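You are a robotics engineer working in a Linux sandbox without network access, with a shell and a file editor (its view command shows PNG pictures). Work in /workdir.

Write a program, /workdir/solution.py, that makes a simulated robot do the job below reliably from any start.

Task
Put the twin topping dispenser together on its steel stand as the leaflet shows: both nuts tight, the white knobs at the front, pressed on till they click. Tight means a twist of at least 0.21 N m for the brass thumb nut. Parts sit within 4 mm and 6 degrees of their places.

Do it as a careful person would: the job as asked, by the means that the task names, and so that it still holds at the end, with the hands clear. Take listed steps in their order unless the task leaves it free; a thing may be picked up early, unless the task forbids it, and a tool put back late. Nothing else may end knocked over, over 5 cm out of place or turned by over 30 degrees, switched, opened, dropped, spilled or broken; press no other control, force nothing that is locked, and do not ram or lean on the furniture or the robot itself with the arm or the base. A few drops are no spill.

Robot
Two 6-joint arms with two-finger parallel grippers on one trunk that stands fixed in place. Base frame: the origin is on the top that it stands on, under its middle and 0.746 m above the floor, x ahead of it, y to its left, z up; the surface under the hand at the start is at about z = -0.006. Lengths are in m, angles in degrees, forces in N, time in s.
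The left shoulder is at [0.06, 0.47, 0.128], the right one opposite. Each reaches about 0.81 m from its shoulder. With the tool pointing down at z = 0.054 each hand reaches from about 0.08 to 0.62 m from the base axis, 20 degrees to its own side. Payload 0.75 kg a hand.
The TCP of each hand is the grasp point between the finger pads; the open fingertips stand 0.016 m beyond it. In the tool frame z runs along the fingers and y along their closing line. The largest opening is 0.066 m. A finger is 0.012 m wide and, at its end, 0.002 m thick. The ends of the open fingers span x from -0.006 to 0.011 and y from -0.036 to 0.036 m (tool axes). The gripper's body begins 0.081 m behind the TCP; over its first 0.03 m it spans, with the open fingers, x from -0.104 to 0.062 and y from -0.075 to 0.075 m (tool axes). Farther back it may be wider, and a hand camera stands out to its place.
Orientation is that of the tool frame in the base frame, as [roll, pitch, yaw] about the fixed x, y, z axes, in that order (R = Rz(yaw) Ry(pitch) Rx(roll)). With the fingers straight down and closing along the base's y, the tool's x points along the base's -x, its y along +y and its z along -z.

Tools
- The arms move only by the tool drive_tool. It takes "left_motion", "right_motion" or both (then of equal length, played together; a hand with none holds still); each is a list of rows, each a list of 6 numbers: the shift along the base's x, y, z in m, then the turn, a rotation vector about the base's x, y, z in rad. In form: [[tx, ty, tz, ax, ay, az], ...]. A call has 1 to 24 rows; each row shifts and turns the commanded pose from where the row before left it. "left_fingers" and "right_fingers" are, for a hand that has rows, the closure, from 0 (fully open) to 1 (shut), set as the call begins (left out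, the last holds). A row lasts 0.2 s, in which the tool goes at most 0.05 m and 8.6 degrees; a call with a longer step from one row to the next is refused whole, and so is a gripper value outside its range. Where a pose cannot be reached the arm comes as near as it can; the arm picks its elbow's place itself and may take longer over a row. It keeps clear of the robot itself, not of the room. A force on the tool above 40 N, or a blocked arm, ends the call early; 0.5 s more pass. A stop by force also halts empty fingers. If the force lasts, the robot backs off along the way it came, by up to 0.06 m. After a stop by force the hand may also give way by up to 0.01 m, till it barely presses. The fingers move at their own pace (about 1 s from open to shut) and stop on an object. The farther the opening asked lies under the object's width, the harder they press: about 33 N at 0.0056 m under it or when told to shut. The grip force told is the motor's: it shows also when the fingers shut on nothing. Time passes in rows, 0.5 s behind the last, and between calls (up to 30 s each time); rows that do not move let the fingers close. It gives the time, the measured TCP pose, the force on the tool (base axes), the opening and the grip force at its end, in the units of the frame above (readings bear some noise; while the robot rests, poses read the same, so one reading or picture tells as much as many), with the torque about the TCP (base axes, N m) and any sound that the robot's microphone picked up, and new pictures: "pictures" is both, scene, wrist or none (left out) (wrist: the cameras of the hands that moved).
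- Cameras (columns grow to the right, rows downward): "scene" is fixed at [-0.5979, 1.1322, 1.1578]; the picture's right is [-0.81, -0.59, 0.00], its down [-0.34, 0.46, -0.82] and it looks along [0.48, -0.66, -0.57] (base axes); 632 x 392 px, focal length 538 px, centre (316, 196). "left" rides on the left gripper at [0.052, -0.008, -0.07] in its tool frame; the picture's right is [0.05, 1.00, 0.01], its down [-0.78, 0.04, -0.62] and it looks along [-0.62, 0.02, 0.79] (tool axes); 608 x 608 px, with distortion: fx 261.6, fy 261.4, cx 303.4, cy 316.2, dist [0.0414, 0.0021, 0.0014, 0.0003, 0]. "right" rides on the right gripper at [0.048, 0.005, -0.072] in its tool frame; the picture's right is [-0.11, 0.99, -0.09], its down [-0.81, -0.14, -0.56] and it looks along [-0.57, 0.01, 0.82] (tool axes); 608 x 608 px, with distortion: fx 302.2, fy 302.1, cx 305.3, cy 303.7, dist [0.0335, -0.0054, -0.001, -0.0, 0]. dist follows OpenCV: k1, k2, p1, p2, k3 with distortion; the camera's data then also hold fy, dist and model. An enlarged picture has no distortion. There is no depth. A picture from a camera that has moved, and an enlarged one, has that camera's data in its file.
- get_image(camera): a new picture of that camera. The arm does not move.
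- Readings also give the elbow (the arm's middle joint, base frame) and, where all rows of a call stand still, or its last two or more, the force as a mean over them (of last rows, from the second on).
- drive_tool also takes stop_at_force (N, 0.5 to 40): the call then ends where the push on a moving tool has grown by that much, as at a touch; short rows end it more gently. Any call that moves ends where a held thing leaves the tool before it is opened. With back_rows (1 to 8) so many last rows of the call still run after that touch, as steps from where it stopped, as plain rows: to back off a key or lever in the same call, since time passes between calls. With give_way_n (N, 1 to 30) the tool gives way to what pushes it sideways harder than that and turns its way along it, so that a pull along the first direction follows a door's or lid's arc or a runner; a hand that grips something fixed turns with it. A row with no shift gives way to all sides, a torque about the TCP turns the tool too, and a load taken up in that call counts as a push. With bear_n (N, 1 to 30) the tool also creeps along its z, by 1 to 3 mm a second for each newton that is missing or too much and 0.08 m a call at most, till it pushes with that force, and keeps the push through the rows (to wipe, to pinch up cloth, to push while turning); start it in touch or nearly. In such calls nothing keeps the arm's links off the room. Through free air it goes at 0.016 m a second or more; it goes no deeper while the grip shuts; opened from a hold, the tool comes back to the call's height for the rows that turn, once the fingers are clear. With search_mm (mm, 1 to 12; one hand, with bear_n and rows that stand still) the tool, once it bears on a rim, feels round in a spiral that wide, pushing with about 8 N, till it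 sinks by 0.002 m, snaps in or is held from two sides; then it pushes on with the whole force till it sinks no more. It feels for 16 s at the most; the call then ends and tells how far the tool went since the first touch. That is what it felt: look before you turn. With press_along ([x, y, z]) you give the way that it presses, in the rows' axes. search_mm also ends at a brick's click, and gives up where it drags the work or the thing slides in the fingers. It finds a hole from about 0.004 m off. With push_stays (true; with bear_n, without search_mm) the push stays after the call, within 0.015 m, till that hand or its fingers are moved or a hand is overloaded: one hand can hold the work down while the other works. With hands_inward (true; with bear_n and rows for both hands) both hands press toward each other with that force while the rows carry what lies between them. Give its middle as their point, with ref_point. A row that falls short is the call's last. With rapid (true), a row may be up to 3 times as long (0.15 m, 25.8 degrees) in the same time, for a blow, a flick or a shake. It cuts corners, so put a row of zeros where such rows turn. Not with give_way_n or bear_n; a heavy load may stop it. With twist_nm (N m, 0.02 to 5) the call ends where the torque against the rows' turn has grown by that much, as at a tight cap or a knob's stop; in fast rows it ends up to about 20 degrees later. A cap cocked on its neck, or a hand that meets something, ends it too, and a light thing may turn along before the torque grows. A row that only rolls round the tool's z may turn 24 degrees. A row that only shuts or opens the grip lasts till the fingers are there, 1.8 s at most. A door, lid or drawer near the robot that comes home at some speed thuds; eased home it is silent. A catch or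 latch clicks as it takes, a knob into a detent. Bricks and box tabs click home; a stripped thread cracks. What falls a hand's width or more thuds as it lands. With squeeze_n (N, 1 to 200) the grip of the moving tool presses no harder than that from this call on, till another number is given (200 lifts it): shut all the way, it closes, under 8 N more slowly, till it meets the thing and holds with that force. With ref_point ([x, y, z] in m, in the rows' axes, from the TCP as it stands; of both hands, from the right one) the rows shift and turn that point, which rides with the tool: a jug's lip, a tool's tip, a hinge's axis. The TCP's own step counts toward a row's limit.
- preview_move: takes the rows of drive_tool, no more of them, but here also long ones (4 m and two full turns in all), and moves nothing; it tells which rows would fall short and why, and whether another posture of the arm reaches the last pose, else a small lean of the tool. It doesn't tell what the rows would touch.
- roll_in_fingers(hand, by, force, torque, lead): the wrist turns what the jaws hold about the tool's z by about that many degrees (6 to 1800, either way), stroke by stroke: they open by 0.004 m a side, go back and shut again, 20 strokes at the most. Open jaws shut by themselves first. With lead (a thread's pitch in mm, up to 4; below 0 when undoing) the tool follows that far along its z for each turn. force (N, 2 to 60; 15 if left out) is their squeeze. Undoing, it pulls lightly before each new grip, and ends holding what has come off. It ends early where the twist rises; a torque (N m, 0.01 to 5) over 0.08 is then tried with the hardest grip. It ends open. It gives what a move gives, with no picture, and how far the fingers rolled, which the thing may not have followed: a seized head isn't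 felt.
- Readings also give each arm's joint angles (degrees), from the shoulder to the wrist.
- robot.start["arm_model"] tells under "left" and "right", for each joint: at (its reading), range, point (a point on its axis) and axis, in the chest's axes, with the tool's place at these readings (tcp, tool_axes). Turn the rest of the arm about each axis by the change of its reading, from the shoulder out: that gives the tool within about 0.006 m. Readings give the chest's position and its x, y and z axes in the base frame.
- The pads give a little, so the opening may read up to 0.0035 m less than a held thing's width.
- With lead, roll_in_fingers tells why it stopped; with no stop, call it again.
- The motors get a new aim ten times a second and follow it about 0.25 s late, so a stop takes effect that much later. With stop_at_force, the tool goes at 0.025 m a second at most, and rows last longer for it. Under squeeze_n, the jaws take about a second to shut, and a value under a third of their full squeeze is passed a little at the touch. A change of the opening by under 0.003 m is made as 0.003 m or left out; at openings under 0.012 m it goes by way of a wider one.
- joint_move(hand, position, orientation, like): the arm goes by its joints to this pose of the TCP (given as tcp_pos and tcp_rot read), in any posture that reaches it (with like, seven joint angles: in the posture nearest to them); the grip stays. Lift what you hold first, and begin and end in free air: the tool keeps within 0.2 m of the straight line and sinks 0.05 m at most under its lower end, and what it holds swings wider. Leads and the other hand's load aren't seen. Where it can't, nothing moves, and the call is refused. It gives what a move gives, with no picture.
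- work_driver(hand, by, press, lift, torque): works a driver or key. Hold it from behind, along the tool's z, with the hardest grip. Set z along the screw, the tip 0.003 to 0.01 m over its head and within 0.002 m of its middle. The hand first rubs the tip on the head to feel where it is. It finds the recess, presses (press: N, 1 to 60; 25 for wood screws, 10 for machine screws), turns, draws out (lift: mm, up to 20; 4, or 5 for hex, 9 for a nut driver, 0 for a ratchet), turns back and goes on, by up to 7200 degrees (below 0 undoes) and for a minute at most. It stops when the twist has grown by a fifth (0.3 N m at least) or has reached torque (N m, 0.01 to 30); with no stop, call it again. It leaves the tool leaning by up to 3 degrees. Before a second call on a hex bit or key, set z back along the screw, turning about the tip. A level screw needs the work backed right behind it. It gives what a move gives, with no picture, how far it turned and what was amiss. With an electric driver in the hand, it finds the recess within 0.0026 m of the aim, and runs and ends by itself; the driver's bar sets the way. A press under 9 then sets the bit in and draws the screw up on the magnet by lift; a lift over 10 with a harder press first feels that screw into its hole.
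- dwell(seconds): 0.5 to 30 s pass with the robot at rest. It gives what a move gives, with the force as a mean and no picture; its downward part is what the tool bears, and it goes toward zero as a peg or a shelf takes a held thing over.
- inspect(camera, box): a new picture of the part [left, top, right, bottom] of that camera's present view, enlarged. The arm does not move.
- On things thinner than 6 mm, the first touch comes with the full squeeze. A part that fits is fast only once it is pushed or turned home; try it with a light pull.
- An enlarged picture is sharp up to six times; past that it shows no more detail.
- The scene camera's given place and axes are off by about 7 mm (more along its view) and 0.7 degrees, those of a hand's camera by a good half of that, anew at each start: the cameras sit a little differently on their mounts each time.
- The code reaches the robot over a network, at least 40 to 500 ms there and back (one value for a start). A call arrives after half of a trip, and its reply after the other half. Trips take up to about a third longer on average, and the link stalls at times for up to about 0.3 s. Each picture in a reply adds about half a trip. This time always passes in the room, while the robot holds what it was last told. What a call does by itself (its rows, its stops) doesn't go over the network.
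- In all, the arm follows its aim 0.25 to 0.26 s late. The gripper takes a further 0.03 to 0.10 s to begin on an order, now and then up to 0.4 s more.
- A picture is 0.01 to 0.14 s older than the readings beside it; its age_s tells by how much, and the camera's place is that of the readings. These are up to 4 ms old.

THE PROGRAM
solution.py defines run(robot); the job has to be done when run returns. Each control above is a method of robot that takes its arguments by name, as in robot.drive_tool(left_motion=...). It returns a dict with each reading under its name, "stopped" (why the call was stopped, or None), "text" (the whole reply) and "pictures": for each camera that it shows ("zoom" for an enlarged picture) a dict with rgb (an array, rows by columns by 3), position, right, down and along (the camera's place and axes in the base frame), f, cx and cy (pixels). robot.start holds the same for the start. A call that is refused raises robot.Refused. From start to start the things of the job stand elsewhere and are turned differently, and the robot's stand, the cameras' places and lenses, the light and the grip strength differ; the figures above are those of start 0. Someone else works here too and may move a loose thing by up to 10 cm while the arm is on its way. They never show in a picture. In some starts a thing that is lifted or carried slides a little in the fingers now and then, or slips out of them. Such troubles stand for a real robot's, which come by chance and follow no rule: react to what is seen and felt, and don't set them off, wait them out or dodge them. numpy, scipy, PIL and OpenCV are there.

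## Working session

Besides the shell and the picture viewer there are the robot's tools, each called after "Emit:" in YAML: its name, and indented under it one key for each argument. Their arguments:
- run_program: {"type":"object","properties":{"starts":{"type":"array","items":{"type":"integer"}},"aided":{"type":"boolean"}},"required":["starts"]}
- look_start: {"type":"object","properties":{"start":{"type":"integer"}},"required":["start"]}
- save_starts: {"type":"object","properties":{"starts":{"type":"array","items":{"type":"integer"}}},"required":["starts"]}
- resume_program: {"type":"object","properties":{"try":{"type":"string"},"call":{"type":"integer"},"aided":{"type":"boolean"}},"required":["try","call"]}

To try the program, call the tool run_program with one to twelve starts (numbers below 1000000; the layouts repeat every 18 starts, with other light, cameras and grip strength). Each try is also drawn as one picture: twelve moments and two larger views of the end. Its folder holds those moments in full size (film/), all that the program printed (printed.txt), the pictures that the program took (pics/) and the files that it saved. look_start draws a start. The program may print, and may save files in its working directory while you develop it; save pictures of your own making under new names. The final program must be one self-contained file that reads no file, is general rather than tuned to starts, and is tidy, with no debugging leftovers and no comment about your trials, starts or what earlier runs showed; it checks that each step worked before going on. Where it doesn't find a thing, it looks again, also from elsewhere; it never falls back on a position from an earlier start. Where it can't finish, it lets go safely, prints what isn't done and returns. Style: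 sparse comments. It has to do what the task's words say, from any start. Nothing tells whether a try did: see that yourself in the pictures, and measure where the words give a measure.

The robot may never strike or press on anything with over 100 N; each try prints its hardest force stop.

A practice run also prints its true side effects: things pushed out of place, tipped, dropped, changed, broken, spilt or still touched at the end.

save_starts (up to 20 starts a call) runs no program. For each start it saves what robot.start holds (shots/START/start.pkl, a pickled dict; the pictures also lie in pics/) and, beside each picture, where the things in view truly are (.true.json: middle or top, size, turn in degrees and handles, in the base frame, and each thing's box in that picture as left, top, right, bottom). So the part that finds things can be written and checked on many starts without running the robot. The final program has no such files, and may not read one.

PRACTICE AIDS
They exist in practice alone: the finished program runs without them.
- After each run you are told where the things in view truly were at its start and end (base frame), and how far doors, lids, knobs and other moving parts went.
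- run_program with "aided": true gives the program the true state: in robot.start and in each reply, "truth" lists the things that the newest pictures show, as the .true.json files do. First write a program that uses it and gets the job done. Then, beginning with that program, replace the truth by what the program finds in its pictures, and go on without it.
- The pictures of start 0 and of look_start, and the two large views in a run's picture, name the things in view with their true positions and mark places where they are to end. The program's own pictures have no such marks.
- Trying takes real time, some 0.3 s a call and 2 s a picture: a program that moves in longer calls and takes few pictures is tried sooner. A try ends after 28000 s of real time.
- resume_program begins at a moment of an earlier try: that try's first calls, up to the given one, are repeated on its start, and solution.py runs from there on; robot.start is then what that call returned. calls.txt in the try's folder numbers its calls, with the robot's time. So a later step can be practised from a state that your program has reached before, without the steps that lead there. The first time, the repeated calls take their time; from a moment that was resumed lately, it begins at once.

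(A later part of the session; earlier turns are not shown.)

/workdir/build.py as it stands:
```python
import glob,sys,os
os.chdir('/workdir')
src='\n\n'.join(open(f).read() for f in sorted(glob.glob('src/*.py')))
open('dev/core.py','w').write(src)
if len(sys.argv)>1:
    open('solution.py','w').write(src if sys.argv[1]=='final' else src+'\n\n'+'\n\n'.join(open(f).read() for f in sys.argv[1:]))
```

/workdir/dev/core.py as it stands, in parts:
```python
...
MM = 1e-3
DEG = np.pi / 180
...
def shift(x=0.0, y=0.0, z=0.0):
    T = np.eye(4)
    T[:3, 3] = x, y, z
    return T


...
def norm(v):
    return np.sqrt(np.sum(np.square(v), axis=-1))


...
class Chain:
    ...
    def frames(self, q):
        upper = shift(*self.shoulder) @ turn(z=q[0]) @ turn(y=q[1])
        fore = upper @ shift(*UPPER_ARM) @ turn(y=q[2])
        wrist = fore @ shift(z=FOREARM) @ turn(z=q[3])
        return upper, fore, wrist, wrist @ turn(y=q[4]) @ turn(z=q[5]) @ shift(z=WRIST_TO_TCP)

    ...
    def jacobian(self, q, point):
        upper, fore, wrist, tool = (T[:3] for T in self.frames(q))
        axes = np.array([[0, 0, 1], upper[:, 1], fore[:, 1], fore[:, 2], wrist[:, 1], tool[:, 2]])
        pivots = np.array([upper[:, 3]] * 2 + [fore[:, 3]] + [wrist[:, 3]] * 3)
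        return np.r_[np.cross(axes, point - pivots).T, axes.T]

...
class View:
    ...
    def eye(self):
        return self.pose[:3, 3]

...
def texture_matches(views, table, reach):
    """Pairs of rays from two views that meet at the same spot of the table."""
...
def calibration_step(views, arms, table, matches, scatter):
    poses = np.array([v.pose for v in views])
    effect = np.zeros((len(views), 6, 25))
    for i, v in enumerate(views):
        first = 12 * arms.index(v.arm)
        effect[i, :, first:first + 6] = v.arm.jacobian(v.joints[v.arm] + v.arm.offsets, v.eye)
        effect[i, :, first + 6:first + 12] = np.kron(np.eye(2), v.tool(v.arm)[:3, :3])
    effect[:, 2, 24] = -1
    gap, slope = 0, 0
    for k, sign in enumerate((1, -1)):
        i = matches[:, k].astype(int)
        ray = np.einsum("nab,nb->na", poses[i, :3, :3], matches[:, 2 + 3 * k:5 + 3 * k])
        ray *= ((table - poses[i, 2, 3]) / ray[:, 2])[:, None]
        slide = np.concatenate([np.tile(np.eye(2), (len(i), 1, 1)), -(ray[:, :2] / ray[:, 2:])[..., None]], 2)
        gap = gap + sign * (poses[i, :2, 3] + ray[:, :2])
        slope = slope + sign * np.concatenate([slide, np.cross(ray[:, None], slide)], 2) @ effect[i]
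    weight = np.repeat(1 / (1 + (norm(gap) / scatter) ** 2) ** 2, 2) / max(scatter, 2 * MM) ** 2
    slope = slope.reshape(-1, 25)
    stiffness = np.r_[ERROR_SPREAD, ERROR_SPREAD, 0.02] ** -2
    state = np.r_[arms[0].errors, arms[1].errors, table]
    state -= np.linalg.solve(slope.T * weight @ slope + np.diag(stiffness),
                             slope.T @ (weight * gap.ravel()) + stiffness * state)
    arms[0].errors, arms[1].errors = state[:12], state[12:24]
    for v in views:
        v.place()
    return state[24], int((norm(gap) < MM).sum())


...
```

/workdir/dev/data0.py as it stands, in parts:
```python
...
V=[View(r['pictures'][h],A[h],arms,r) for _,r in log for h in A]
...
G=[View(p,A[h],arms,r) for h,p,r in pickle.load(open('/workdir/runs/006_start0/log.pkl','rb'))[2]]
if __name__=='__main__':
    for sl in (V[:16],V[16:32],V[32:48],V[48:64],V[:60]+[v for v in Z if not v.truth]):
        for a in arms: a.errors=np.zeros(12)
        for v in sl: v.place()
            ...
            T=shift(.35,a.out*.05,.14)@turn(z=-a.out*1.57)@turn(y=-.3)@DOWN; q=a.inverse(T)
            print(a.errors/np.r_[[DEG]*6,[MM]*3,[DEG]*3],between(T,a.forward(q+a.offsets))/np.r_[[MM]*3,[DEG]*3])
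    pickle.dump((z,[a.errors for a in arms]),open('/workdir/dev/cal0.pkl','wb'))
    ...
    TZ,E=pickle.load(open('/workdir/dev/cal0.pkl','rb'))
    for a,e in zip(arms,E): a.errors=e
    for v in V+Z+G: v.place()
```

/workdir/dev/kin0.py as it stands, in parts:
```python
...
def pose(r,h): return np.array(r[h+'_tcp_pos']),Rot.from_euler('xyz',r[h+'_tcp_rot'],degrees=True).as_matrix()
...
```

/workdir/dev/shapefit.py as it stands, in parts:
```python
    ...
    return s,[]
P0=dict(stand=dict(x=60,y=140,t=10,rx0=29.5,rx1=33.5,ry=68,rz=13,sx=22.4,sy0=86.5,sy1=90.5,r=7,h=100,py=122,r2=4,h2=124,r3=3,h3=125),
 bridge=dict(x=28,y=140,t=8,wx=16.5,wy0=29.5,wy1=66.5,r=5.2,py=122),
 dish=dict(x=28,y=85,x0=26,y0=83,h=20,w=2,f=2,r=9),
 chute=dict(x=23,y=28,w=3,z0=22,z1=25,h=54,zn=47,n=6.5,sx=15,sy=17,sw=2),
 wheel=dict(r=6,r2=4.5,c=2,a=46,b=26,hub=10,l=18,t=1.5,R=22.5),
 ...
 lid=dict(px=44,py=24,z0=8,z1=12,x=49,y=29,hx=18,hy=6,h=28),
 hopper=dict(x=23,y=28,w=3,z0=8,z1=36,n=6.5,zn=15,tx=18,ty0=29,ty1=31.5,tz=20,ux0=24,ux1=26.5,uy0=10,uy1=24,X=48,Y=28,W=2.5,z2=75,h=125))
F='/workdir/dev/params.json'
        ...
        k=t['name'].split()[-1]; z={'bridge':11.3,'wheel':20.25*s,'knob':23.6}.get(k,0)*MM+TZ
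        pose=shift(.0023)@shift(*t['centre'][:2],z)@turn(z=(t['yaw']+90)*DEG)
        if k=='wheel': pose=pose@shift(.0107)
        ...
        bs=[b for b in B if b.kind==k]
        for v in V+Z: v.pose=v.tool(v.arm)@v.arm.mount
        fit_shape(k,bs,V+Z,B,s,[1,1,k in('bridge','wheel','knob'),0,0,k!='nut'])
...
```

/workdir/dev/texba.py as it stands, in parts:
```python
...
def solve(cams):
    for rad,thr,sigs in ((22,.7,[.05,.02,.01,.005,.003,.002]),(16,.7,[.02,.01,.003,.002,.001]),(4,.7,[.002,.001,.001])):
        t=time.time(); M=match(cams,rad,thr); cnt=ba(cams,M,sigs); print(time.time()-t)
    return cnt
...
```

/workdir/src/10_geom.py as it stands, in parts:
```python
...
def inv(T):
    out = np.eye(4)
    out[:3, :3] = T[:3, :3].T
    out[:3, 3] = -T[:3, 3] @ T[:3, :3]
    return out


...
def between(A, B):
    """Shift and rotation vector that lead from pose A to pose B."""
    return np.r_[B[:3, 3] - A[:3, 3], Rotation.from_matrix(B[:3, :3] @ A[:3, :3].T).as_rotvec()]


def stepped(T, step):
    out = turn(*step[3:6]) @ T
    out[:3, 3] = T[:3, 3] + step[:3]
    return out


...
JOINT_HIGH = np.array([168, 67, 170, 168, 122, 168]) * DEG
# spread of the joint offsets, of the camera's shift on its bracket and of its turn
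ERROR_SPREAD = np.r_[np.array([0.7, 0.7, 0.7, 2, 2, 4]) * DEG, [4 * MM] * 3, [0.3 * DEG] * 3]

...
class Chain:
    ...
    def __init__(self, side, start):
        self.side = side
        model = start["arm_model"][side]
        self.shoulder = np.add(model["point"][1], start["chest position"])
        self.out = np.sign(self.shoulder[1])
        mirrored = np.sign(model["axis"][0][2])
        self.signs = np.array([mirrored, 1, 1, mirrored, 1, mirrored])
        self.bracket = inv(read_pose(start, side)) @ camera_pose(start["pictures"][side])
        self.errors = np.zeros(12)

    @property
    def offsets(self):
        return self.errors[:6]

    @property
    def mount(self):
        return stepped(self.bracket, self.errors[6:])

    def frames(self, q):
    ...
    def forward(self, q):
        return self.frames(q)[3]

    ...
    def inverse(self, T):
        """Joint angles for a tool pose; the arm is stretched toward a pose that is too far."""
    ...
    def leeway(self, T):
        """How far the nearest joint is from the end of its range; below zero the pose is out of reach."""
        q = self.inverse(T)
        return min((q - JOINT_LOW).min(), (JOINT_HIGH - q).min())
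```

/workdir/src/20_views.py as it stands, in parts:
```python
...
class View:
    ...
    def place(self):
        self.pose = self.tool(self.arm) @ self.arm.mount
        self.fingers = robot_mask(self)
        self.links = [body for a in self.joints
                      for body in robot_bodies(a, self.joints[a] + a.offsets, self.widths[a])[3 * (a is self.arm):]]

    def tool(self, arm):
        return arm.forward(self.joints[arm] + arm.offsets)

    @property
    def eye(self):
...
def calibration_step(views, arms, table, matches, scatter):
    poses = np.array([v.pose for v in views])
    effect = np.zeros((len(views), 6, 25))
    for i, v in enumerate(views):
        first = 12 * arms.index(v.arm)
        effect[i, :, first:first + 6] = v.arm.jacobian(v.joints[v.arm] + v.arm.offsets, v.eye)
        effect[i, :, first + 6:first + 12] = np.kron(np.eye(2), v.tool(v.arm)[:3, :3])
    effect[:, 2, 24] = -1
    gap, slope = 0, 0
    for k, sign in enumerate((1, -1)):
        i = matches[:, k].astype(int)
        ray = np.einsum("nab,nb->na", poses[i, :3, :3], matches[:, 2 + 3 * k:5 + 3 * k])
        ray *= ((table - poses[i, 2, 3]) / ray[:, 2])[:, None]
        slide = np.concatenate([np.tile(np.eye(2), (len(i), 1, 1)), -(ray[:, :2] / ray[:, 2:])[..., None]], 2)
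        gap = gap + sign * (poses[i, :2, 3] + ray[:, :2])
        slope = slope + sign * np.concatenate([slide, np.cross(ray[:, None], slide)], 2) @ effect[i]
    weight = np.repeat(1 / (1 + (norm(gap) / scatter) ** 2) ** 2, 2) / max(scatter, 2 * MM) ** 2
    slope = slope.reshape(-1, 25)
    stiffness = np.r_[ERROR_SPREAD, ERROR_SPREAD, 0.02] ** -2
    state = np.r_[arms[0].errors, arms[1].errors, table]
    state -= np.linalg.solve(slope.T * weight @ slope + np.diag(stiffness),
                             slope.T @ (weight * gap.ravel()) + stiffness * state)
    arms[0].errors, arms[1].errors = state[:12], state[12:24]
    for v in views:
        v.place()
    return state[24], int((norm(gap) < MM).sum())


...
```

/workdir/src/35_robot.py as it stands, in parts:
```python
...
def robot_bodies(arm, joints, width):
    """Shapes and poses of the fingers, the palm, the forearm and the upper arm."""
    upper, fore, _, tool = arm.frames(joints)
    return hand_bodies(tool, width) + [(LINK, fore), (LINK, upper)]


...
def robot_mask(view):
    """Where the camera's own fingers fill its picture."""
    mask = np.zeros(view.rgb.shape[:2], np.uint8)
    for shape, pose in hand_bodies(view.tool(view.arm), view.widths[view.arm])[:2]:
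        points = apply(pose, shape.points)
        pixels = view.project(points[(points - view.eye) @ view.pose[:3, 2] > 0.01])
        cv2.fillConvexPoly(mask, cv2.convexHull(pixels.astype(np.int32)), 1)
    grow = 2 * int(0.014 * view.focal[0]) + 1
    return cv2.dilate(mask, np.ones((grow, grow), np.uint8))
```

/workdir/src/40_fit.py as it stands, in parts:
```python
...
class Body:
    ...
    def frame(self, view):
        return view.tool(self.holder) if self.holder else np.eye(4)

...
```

View /tmp/m2.png

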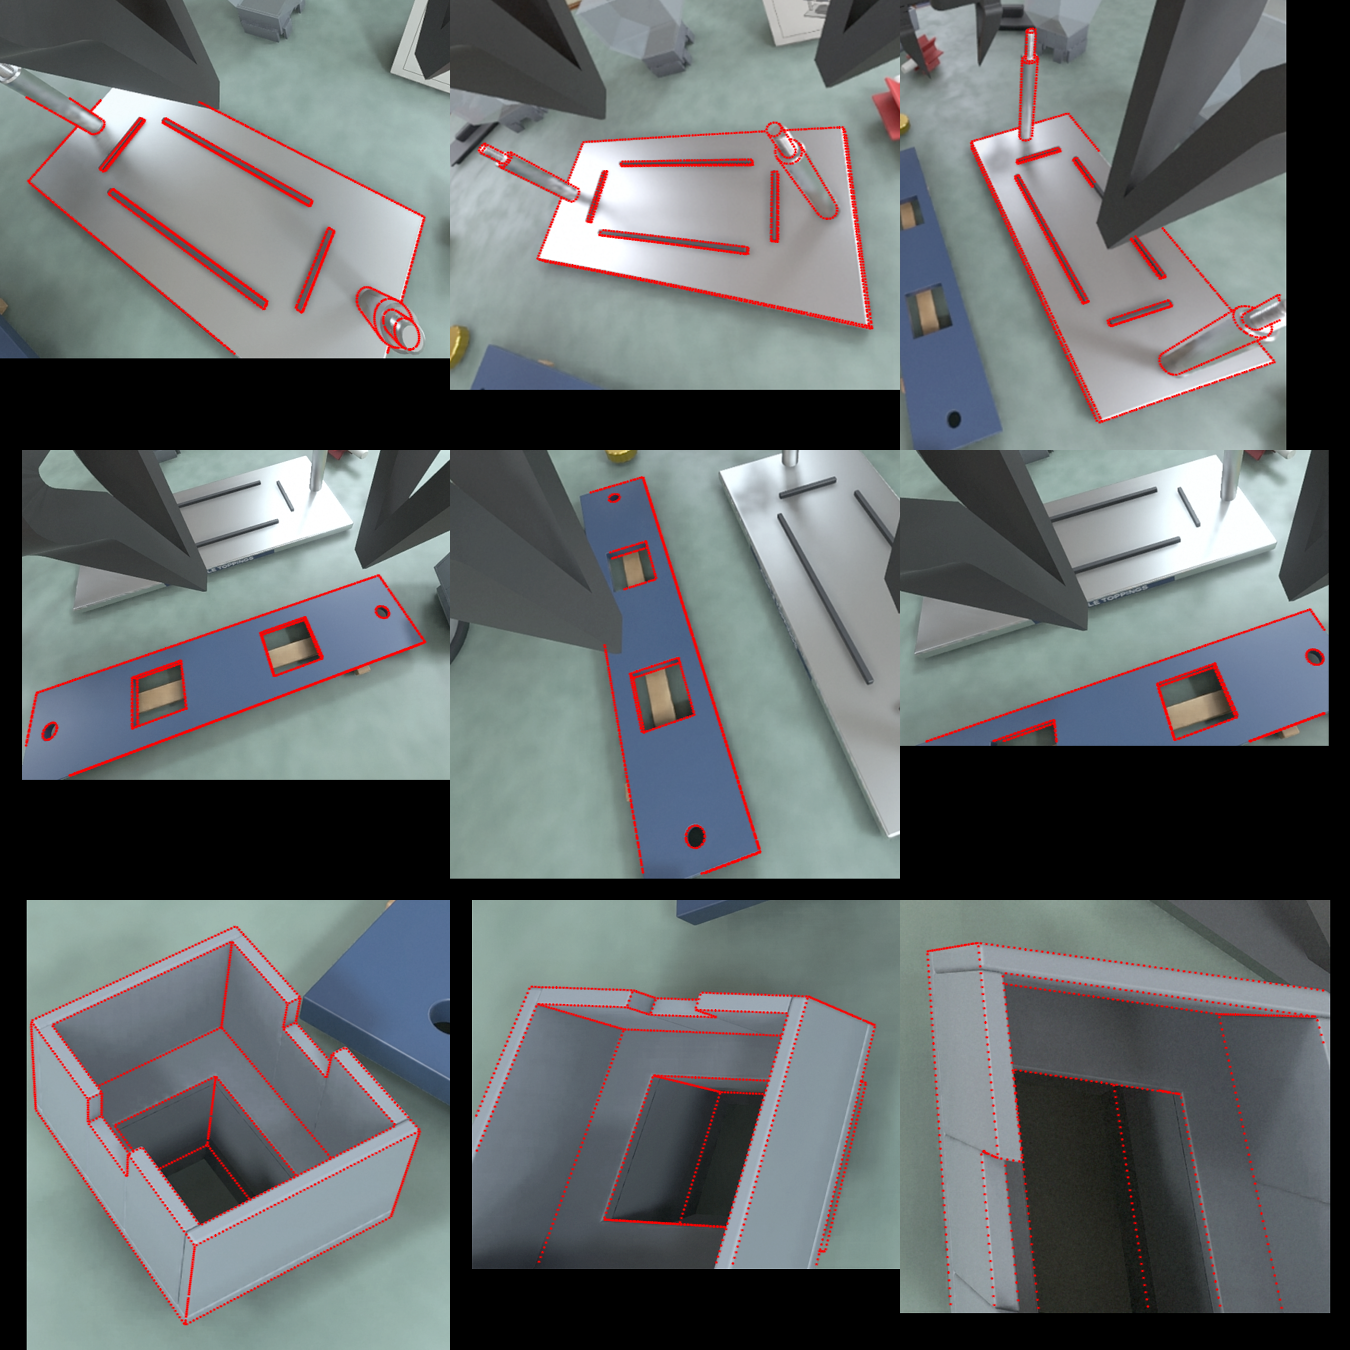

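View /tmp/m.png

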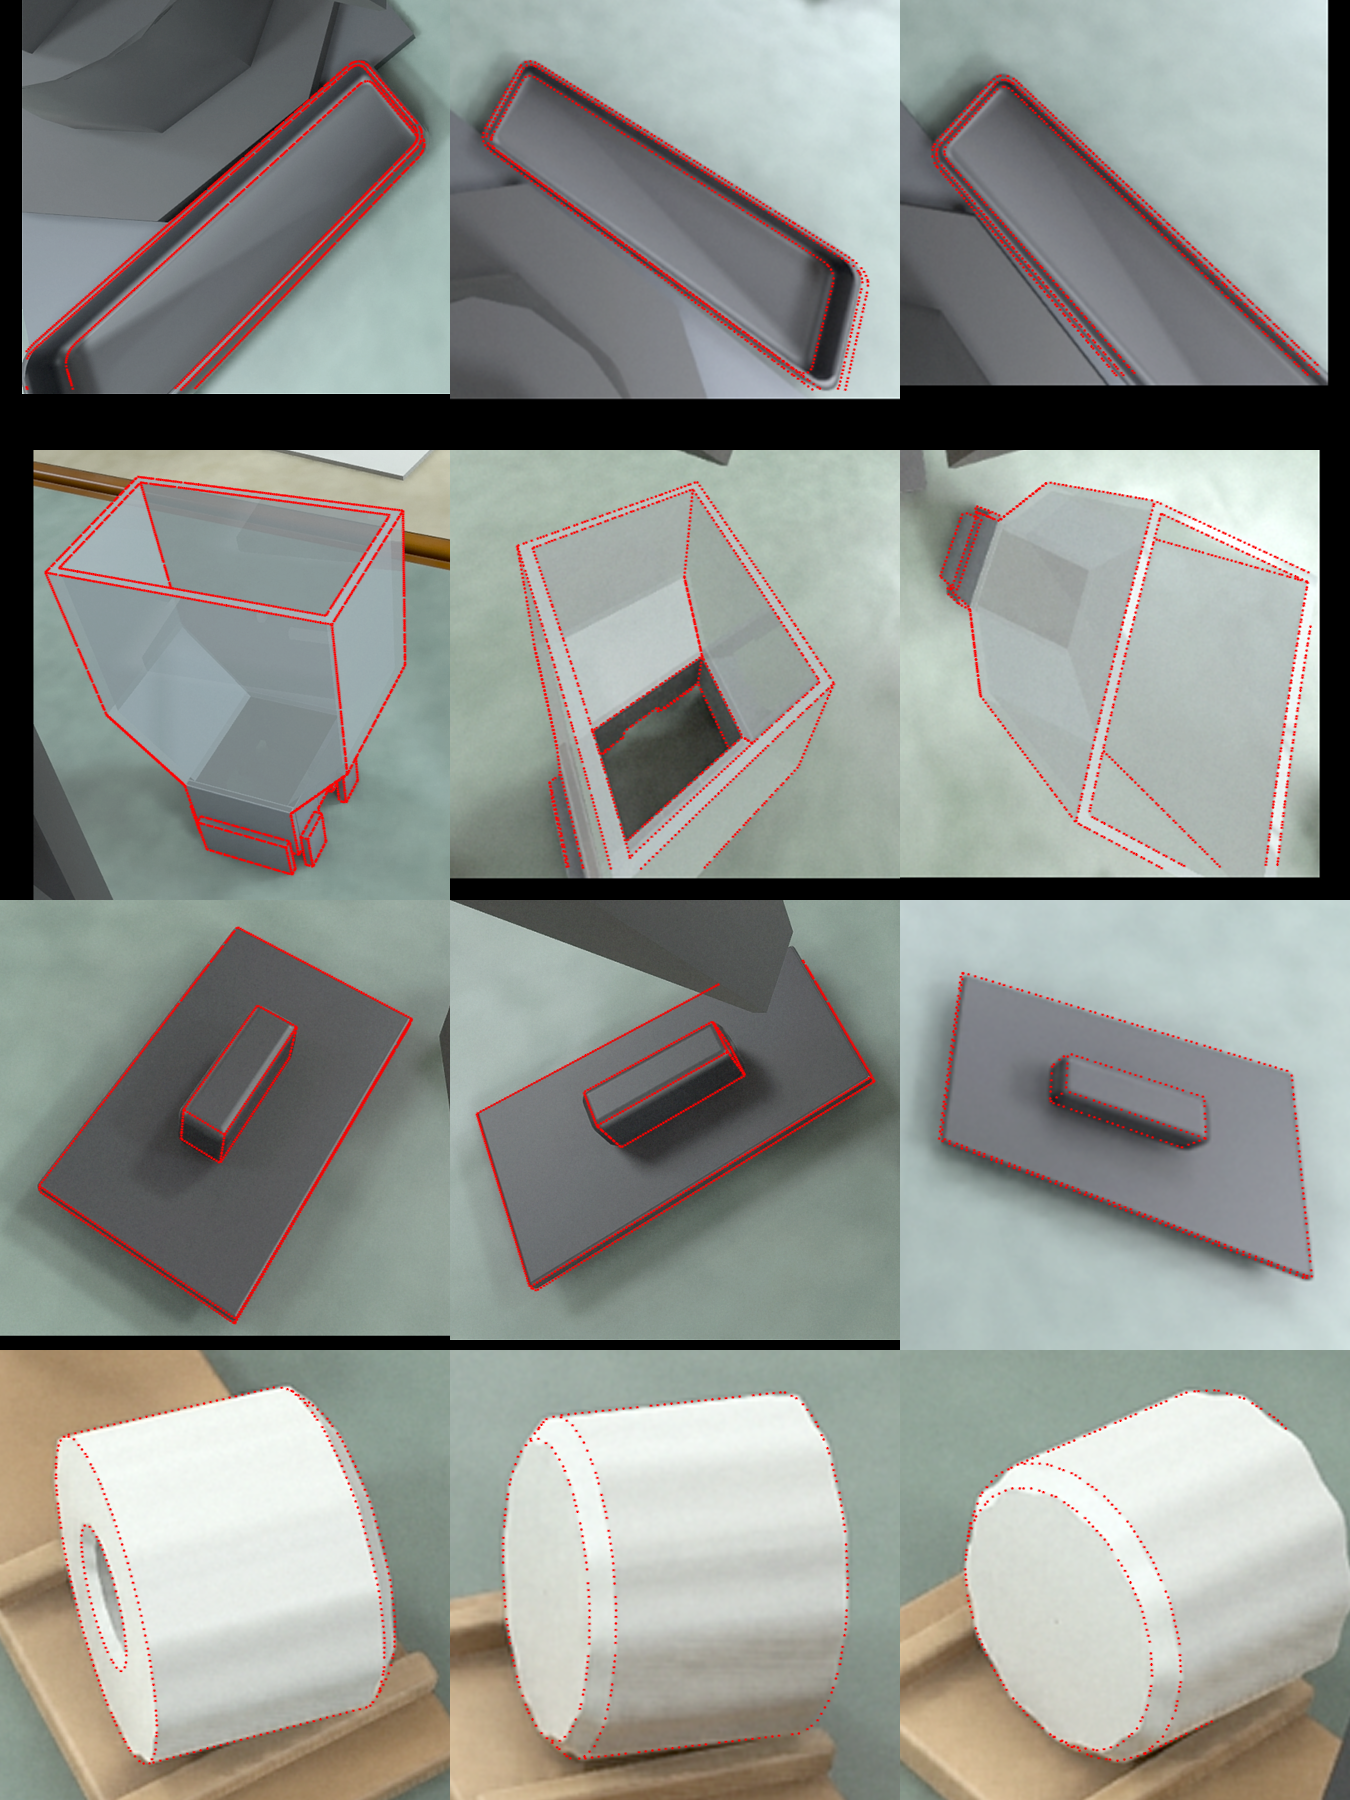

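```bash
cd /workdir/dev; cat > fitkin2.py <<'E'
from data0 import *
import os
VV=V+[v for v in Z if not v.truth]
if not os.path.exists('/tmp/M.npy'): np.save('/tmp/M.npy',texture_matches(VV,TZ,3))
M=np.load('/tmp/M.npy'); print(len(M))
base=np.array([v.pose for v in VV])
def grav(a,q):
    up,fo,wr,to=a.frames(q); f=lambda p:a.jacobian(q,p)[2]
    return f(fo[:3,3]),f(wr[:3,3]),f(wr[:3,3]+to[:3,2]*.1)-f(wr[:3,3])
def cols(v,what):
    a=v.arm;q=v.joints[a]+a.offsets; J=a.jacobian(q,v.eye); up,fo,wr,to=a.frames(q)
    tw=lambda T:np.block([[T[:3,:3],np.cross(T[:3,:3].T,v.eye-T[:3,3]).T],[np.zeros((3,3)),T[:3,:3]]])*np.r_[[MM]*3,[DEG]*3]
    C=[J*DEG,np.kron(np.eye(2),to[:3,:3])*np.r_[[MM]*3,[DEG]*3]]
    if 'b' in what: C.append(tw(shift(*a.shoulder))[:,:3])
    if 't' in what: C.append(tw(shift(*a.shoulder))[:,3:5])
    if 'g' in what: G=grav(a,q); C.append(np.c_[J[:,1]*(G[0][1]+G[1][1]),J[:,2]*G[1][2],J[:,3]*G[2][3],J[:,4]*G[2][4]]*DEG)
    if 'l' in what: C+= [tw(up)[:,1:3],tw(fo)[:,2:3]]
    if 'd' in what: C+= [tw(up)[:,3:],tw(fo),tw(wr)]
    if 'e' in what: C+= [J*np.sin(q)*DEG,J*np.cos(q)*DEG]
    if 'k' in what: C+= [J*q*DEG]
    C=np.hstack(C); return np.hstack([C,0*C] if a is arms[0] else [0*C,C])
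import scipy.sparse as sp
def lin(poses):
    gap=0;J=0;N=len(M)
    for k,sg in enumerate((1,-1)):
        i=M[:,k].astype(int); ray=np.einsum('nab,nb->na',poses[i,:3,:3],M[:,2+3*k:5+3*k]); ray*=((TZ-poses[i,2,3])/ray[:,2])[:,None]
        sl=np.concatenate([np.tile(np.eye(2),(N,1,1)),-(ray[:,:2]/ray[:,2:])[...,None]],2); gap=gap+sg*(poses[i,:2,3]+ray[:,:2])
        Jk=sg*np.concatenate([sl,np.cross(ray[:,None],sl)],2)
        J=J+sp.csr_matrix((Jk.ravel(),(np.repeat(np.arange(2*N),6),(np.repeat(i,2)[:,None]*6+np.arange(6)).ravel())),(2*N,6*len(poses)))
    return gap,J
gap,J=lin(base); w=np.repeat(1/(1+(norm(gap)/MM)**2)**2,2)/MM**2; H=(J.T@sp.diags(w)@J).toarray(); g=J.T@(w*gap.ravel())
for what in ['','b','bt','g','bg','l','bl','k','e','btgld','btglde','free']:
    E=np.vstack([cols(v,what) for v in VV]) if what!='free' else np.diag(np.tile([MM]*3+[DEG]*3,len(VV)))
    E=np.c_[E,np.tile([0,0,-MM,0,0,0],len(VV))]
    x=-np.linalg.solve(E.T@H@E+np.eye(E.shape[1])*.1,E.T@g); r=gap.ravel()+J@(E@x)
    print(what,'rms %.4f'%(1e3*np.sqrt(np.sum(w*r*r)/w.sum())))
    if len(what)<3: n=len(x)//2; print('   ',x[:n],'\n   ',x[n:])
E
python3 fitkin2.py
```

```text
75977
 rms 0.3951
    [-0.    0.01 -0.01  0.   -0.   -0.01 -0.03 -0.02  0.06 -0.    0.01  0.01] 
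    [-0.    0.02 -0.02 -0.    0.    0.   -0.04  0.   -0.02  0.    0.01 -0.   -0.04]
b rms 0.3897
    [ 0.09  0.04 -0.01  0.   -0.02 -0.01 -0.02 -0.03  0.15 -0.    0.01  0.01 -0.81  0.    0.39] 
    [ 0.09 -0.02 -0.02 -0.    0.03 -0.01 -0.04 -0.02 -0.09 -0.    0.01  0.    0.81 -0.   -0.36 -0.02]
bt rms 0.3546
    [ 0.07  0.05 -0.02 -0.02 -0.03  0.01  0.04  0.02  0.22  0.01  0.01 -0.01 -0.95  0.21  0.38  0.04 -0.1 ] 
    [ 0.06 -0.03 -0.03 -0.02  0.03  0.03 -0.1   0.06 -0.17  0.02  0.02 -0.04  0.95 -0.21 -0.4   0.08  0.12  0.03]
g rms 0.3859
    [ 0.02 -0.06  0.04 -0.   -0.02 -0.01 -0.05 -0.01 -0.07 -0.    0.01  0.01 -0.07 -0.    0.05  0.19] 
    [ 0.02  0.12 -0.09 -0.01  0.03 -0.    0.11  0.01 -0.09  0.   -0.01  0.    0.1   0.01  0.1   0.19  0.06]
bg rms 0.3839
    [ 0.17 -0.01  0.02 -0.   -0.03 -0.   -0.03 -0.01  0.3   0.    0.01  0.01 -1.35  0.09  0.54 -0.04  0.01 -0.27 -0.15] 
    [ 0.17  0.1  -0.1  -0.01  0.04 -0.    0.12  0.02 -0.43  0.   -0.01 -0.    1.35 -0.09 -0.54  0.1  -0.03  0.45  0.54  0.  ]
l rms 0.3795
    [ 0.04 -0.02  0.    0.02 -0.02  0.03 -0.02  0.06 -0.03  0.01  0.   -0.02 -0.35 -0.34 -0.46] 
    [ 0.04  0.05 -0.04  0.01  0.02  0.05  0.01  0.11  0.06  0.02  0.01 -0.05 -0.35  0.31  0.43 -0.05]
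bl rms 0.3313
    [  0.11  -1.25   1.27   0.02  -0.03   0.03  -5.6    0.75 -13.87   0.01   0.01  -0.02  -0.62 -51.87  -4.5   -0.41 -34.74 -33.36] 
    [  0.1   -1.23   1.21   0.02   0.04   0.04  -5.78  -0.84 -13.7    0.02   0.01  -0.04   0.62  51.87  -5.33  -0.44 -34.13 -32.84   9.82]
k rms 0.3832
    [ 0.04 -0.07  0.13 -0.   -0.01 -0.   -0.05 -0.    0.12  0.    0.01  0.01  0.02  0.03 -0.02 -0.01 -0.01  0.  ] 
    [ 0.04  0.11 -0.16 -0.01  0.01  0.    0.1   0.02 -0.01  0.   -0.01 -0.   -0.01 -0.04  0.02  0.    0.01 -0.   -0.1 ]
e rms 0.3821
    [ 0.04 -0.07  0.1   0.05 -0.03 -0.   -0.05 -0.    0.13  0.    0.01  0.01  0.02  0.04 -0.01 -0.01  0.    0.    0.01 -0.01  0.02 -0.06  0.01  0.01] 
    [-0.01  0.07 -0.12  0.03  0.03  0.    0.11  0.02 -0.01  0.   -0.01 -0.    0.01 -0.05 -0.01 -0.    0.01 -0.    0.04  0.04 -0.03 -0.04 -0.02  0.   -0.11]
btgld rms 0.3095
btglde rms 0.3081
free rms 0.3122
```

```bash
cd /workdir/dev; python3 - <<'E'
s=open('fitkin2.py').read()
s=s.replace("['','b','bt','g','bg','l','bl','k','e','btgld','btglde','free']","['bt','btg','btl','btk','bte','btd','btld','btgld','free']")
s=s.replace("x=-np.linalg.solve(E.T@H@E+","zz=E[2::6].mean(0); x=-np.linalg.solve(np.outer(zz,zz)*1e13+E.T@H@E+").replace("len(what)<3","len(what)<4").replace("x[:n],","x[12:n],").replace("x[n:])","x[n+12:])").replace("np.eye(E.shape[1])*.1","np.eye(E.shape[1])*2")
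open('fitkin2.py','w').write(s)
E
python3 fitkin2.py
```

```text
75977
bt rms 0.3547
    [-0.07  0.19  0.37  0.03 -0.1 ] 
    [ 0.07 -0.19 -0.41  0.08  0.12  0.04]
btg rms 0.3535
    [-0.07  0.23  0.34  0.02 -0.11 -0.01  0.07 -0.27 -0.11] 
    [ 0.07 -0.23 -0.26  0.1   0.11  0.01 -0.13 -0.3  -0.3  -0.08]
btl rms 0.3526
    [-0.07  0.16  0.37  0.02 -0.09 -0.23 -0.15 -0.14] 
    [ 0.07 -0.16 -0.39  0.07  0.11 -0.16  0.07  0.07  0.02]
btk rms 0.3531
    [-0.05  0.18  0.31  0.02 -0.11  0.01 -0.   -0.02 -0.02 -0.01  0.  ] 
    [ 0.05 -0.18 -0.3   0.09  0.11 -0.01 -0.02 -0.01 -0.02 -0.02  0.   -0.01]
bte rms 0.3518
    [-0.07  0.17  0.35  0.02 -0.11  0.03  0.01  0.02 -0.02  0.03  0.   -0.02 -0.05  0.01 -0.04  0.   -0.  ] 
    [ 0.07 -0.17 -0.33  0.09  0.11 -0.02 -0.01  0.   -0.01 -0.02  0.   -0.02 -0.04  0.01  0.01  0.02 -0.   -0.02]
btd rms 0.3502
    [-0.06  0.22  0.38  0.01 -0.1   0.01  0.02  0.03  0.06 -0.2  -0.02 -0.01  0.   -0.   -0.15 -0.01 -0.02  0.01 -0.02 -0.  ] 
    [ 0.06 -0.22 -0.39  0.08  0.12  0.01 -0.01 -0.01  0.04  0.07 -0.    0.02 -0.02 -0.    0.02 -0.23 -0.   -0.    0.02 -0.    0.02]
btld rms 0.3498
btgld rms 0.3487
free rms 0.3147
```

```bash
cd /workdir; cat > dev/ed.py <<'E'
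def sub(f,*pairs):
    f='/workdir/'+f; s=open(f).read()
    for a,b in zip(pairs[::2],pairs[1::2]):
        assert s.count(a)>=1,('missing',f,a)
        s=s.replace(a,b)
    open(f,'w').write(s)
E
cd dev; python3 - <<'E'
from ed import sub
sub('src/10_geom.py','''# spread of the joint offsets, of the camera's shift on its bracket and of its turn
ERROR_SPREAD = np.r_[np.array([0.7, 0.7, 0.7, 2, 2, 4]) * DEG, [4 * MM] * 3, [0.3 * DEG] * 3]''','''# spread of the joint offsets, of the camera's pose on its bracket and of the pose of the arm's foot
ERROR_SPREAD = np.r_[np.array([0.7, 0.7, 0.7, 2, 2, 4]) * DEG, np.repeat([4 * MM, 0.3 * DEG, 2 * MM, 0.2 * DEG], 3)]''',
'''        self.errors = np.zeros(12)

    @property
    def offsets(self):
        return self.errors[:6]

    @property
    def mount(self):
        return stepped(self.bracket, self.errors[6:])
''','''        self.set_errors(np.zeros(18))

    def set_errors(self, errors):
        self.errors, self.offsets = errors, errors[:6]
        self.mount = stepped(self.bracket, errors[6:12])
        self.foot = stepped(shift(*self.shoulder), errors[12:]) @ shift(*-self.shoulder)

    def actual(self, q):
        """Where the tool truly is at these joint readings."""
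        return self.foot @ self.forward(q + self.offsets)

    def readings(self, T):
        """The joint readings at which the tool truly has this pose."""
        return self.inverse(inv(self.foot) @ T) - self.offsets
''','''        q = self.inverse(T)
        return min(''','''        q = self.readings(T)
        return min(''')
sub('src/20_views.py','return arm.forward(self.joints[arm] + arm.offsets)','return self.tools[arm]',
'        self.pose = self.tool(self.arm) @','        self.tools = {a: a.actual(q) for a, q in self.joints.items()}\n        self.pose = self.tool(self.arm) @',
'self.joints[a] + a.offsets, self.widths','self.joints[a], self.widths',
'6, 25))','6, 37))','first = 12 *','first = 18 *','effect[:, 2, 24]','''    effect[i, :, first + 12:first + 18] = np.eye(6)
        effect[i, :3, first + 15:first + 18] = np.cross(np.eye(3), v.eye - v.arm.shoulder).T
    effect[:, 2, 36]''','reshape(-1, 25)','reshape(-1, 37)','arms[0].errors, arms[1].errors = state[:12], state[12:24]','arms[0].set_errors(state[:18])\n    arms[1].set_errors(state[18:36])','state[24]','state[36]',
'''    def tool(self, arm):
        return self.tools[arm]

''','','self.tool(self.arm)','self.tools[self.arm]','v.tool(v.arm)','v.tools[v.arm]')
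sub('src/35_robot.py','upper, fore, _, tool = arm.frames(joints)','upper, fore, _, tool = (arm.foot @ T for T in arm.frames(joints + arm.offsets))','view.tool(view.arm)','view.tools[view.arm]')
sub('src/40_fit.py','view.tool(self.holder)','view.tools[self.holder]')
sub('dev/data0.py','a.errors=np.zeros(12)','a.set_errors(np.zeros(18))','[MM]*3,[DEG]*3],between(T,a.forward(q+a.offsets))','[MM]*3,[DEG]*3,[MM]*3,[DEG]*3],between(T,a.actual(q))','a.errors=e','a.set_errors(e)','V[16:32],V[32:48],V[48:64],','V[16:32],V[32:48],')
sub('dev/shapefit.py','v.tool(v.arm)','v.tools[v.arm]','h=100,py=122','h=100,py=125','r=5.2,py=122','r=4.7,py=125','wx=16.5,wy0=29.5,wy1=66.5','wx=15.5,wy0=31.5,wy1=68.5','shift(.0023)','shift(.0035)','z0=8,z1=36,n=6.5,zn=15,tx=18,ty0=29,ty1=31.5,tz=20,ux0=24,ux1=26.5,uy0=10,uy1=24,X=48,Y=28,W=2.5,z2=75','z0=10,z1=36,n=7,zn=15.5,tx=20,ty0=28.5,ty1=31.5,tz=18,ux0=23.5,ux1=26.5,uy0=11,uy1=25,X=48,Y=28,W=3,z2=66','zn=47,n=6.5,sx=15,sy=17,sw=2','zn=46,n=6.8,sx=15,sy=18,sw=3','z0=22,z1=25','z0=24,z1=26.5')
E
python3 ../build.py; python3 data0.py; rm params.json; python3 shapefit.py wheel nut stand bridge chute dish hopper lid knob
```

```text
-5.69 1287 2.8
[-0.1   0.18 -0.01 -0.07 -1.68 -1.89 -1.98  2.54 -3.43  0.12 -0.26 -0.03 -0.27  0.49  0.66  0.06 -0.18 -0.01] [ 2.7  -4.41  1.03 -1.12 -0.52  2.03]
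[-0.44 -0.28 -0.16  1.09 -0.58  4.77  4.26  1.92 -3.63  0.01 -0.08  0.02  0.27 -0.49 -0.6   0.09  0.18 -0.04] [ 3.03  1.16  3.75  1.53  1.84 -5.33]
-5.42 1826 3.0
[-0.06  0.25 -0.01 -0.1  -1.68 -1.81 -2.14  2.69 -4.17  0.15 -0.26 -0.02 -0.27 -0.54  0.68  0.03 -0.19 -0.  ] [ 2.97 -5.28  0.63 -1.11 -0.48  2.01]
[-0.48 -0.19 -0.22  1.04 -0.52  4.81  4.63  2.15 -4.14  0.02 -0.13  0.02  0.27  0.54 -0.63  0.05  0.15 -0.04] [ 3.44  1.98  3.06  1.39  1.84 -5.38]
-5.58 1460 2.7
[-0.12  0.1   0.16 -0.05 -1.79 -1.86 -2.27  2.61 -3.81  0.09 -0.21 -0.02 -0.27 -0.09  0.64  0.03 -0.16 -0.01] [ 2.37 -4.75  0.86 -1.14 -0.54  2.  ]
[-0.43 -0.13 -0.28  1.04 -0.51  4.79  4.68  2.1  -3.74 -0.02 -0.12  0.02  0.27  0.09 -0.59  0.12  0.16 -0.04] [ 3.2   1.95  3.32  1.44  1.85 -5.31]
-5.77 28419 27.8
[-0.11  0.16  0.04 -0.07 -1.73 -1.93 -2.1   2.69 -3.64  0.12 -0.23  0.04 -0.27  0.31  0.6   0.05 -0.19 -0.01] [ 2.6  -4.56  0.95 -1.14 -0.53  2.08]
[-0.44 -0.13 -0.26  1.05 -0.53  4.86  4.7   2.16 -3.86  0.03 -0.12 -0.06  0.27 -0.31 -0.54  0.13  0.19 -0.04] [ 3.3   1.53  3.24  1.47  1.91 -5.4 ]
wheel 36 0.64 r=6.05 r2=4.68 c=1.47 a=46.12 b=26.06 hub=9.85 l=17.95 t=1.01 R=22.46 [array([259.7, 313.7,  15.8]), array([ 451.4, -242.9,   14.9])]
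nut 30 0.53 R=15.02 c=0.95 h=15.71 r=4.30 [array([200.6, 167.4,  -5.8]), array([ 345.6, -261.1,   -5.8])]
stand 54 0.62 x=59.38 y=139.86 t=11.53 rx0=29.66 rx1=33.79 ry=69.90 rz=13.40 sx=23.93 sy0=86.32 sy1=90.74 r=6.95 h=102.57 py=125.24 r2=3.99 h2=123.79 r3=2.99 h3=124.44 [array([363.8, -47.4,  -5.8])]
bridge 37 0.64 x=27.88 y=140.07 t=7.39 wx=15.52 wy0=31.55 wy1=68.59 r=4.70 py=125.17 [array([202.9, -47.5,   5.5])]
chute 41 0.59 x=22.97 y=27.95 w=2.90 z0=23.77 z1=26.29 h=53.20 zn=45.73 n=6.85 sx=15.02 sy=18.05 sw=3.03 [array([224.4, 401.3,  -5.8]), array([ 204.3, -253.6,   -5.8])]
dish 22 0.59 x=28.11 y=85.43 x0=26.74 y0=83.57 h=18.03 w=2.03 f=0.03 r=7.32 [array([ 200.7, -484. ,   -5.8])]
hopper 48 0.57 x=22.91 y=27.96 w=2.93 z0=10.39 z1=35.83 n=6.89 zn=15.55 tx=19.89 ty0=28.08 ty1=31.51 tz=17.87 ux0=23.14 ux1=26.41 uy0=11.13 uy1=24.91 X=48.04 Y=28.04 W=3.07 z2=65.94 h=124.98 [array([468.9, 273.7,  -5.8]), array([553.1,  18.4,  -5.8])]
lid 20 0.58 px=43.42 py=23.50 z0=7.68 z1=11.00 x=49.11 y=28.76 hx=18.58 hy=5.88 h=27.00 [array([426.8, 394.3,  -5.8]), array([ 428. , -492.9,   -5.8])]
knob 12 0.65 R=17.32 l=12.99 c=2.06 r=7.75 [array([138.2, 293. ,  18.3]), array([ 96.2, 229. ,  17.6])]
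```

```bash
cd /workdir && ls . src dev runs && cat build.py && wc -l src/* dev/*.py
```

```text
.:
build.py
dev
pics
runs
shots
solution.py
src
start0

dev:
__pycache__
cal0.pkl
core.py
data0.py
ed.py
fitkin.py
fitkin2.py
kin0.py
mont.py
params.json
plot.py
shapefit.py
texba.py
x_fric.py
x_fric2.py

runs:
002_start0
003_start0
004_start0
005_start0
006_start0
006_start1
007_start0
008_start0

src:
10_geom.py
20_views.py
30_shapes.py
35_robot.py
40_fit.py
import glob,sys,os
os.chdir('/workdir')
src='\n\n'.join(open(f).read() for f in sorted(glob.glob('src/*.py')))
open('dev/core.py','w').write(src)
if len(sys.argv)>1:
    open('solution.py','w').write(src if sys.argv[1]=='final' else src+'\n\n'+'\n\n'.join(open(f).read() for f in sys.argv[1:]))
  153 src/10_geom.py
  141 src/20_views.py
  116 src/30_shapes.py
   26 src/35_robot.py
   85 src/40_fit.py
  529 dev/core.py
   23 dev/data0.py
    6 dev/ed.py
   37 dev/fitkin.py
   37 dev/fitkin2.py
   44 dev/kin0.py
   19 dev/mont.py
   14 dev/plot.py
   91 dev/shapefit.py
   79 dev/texba.py
   28 dev/x_fric.py
   13 dev/x_fric2.py
 1441 total
```

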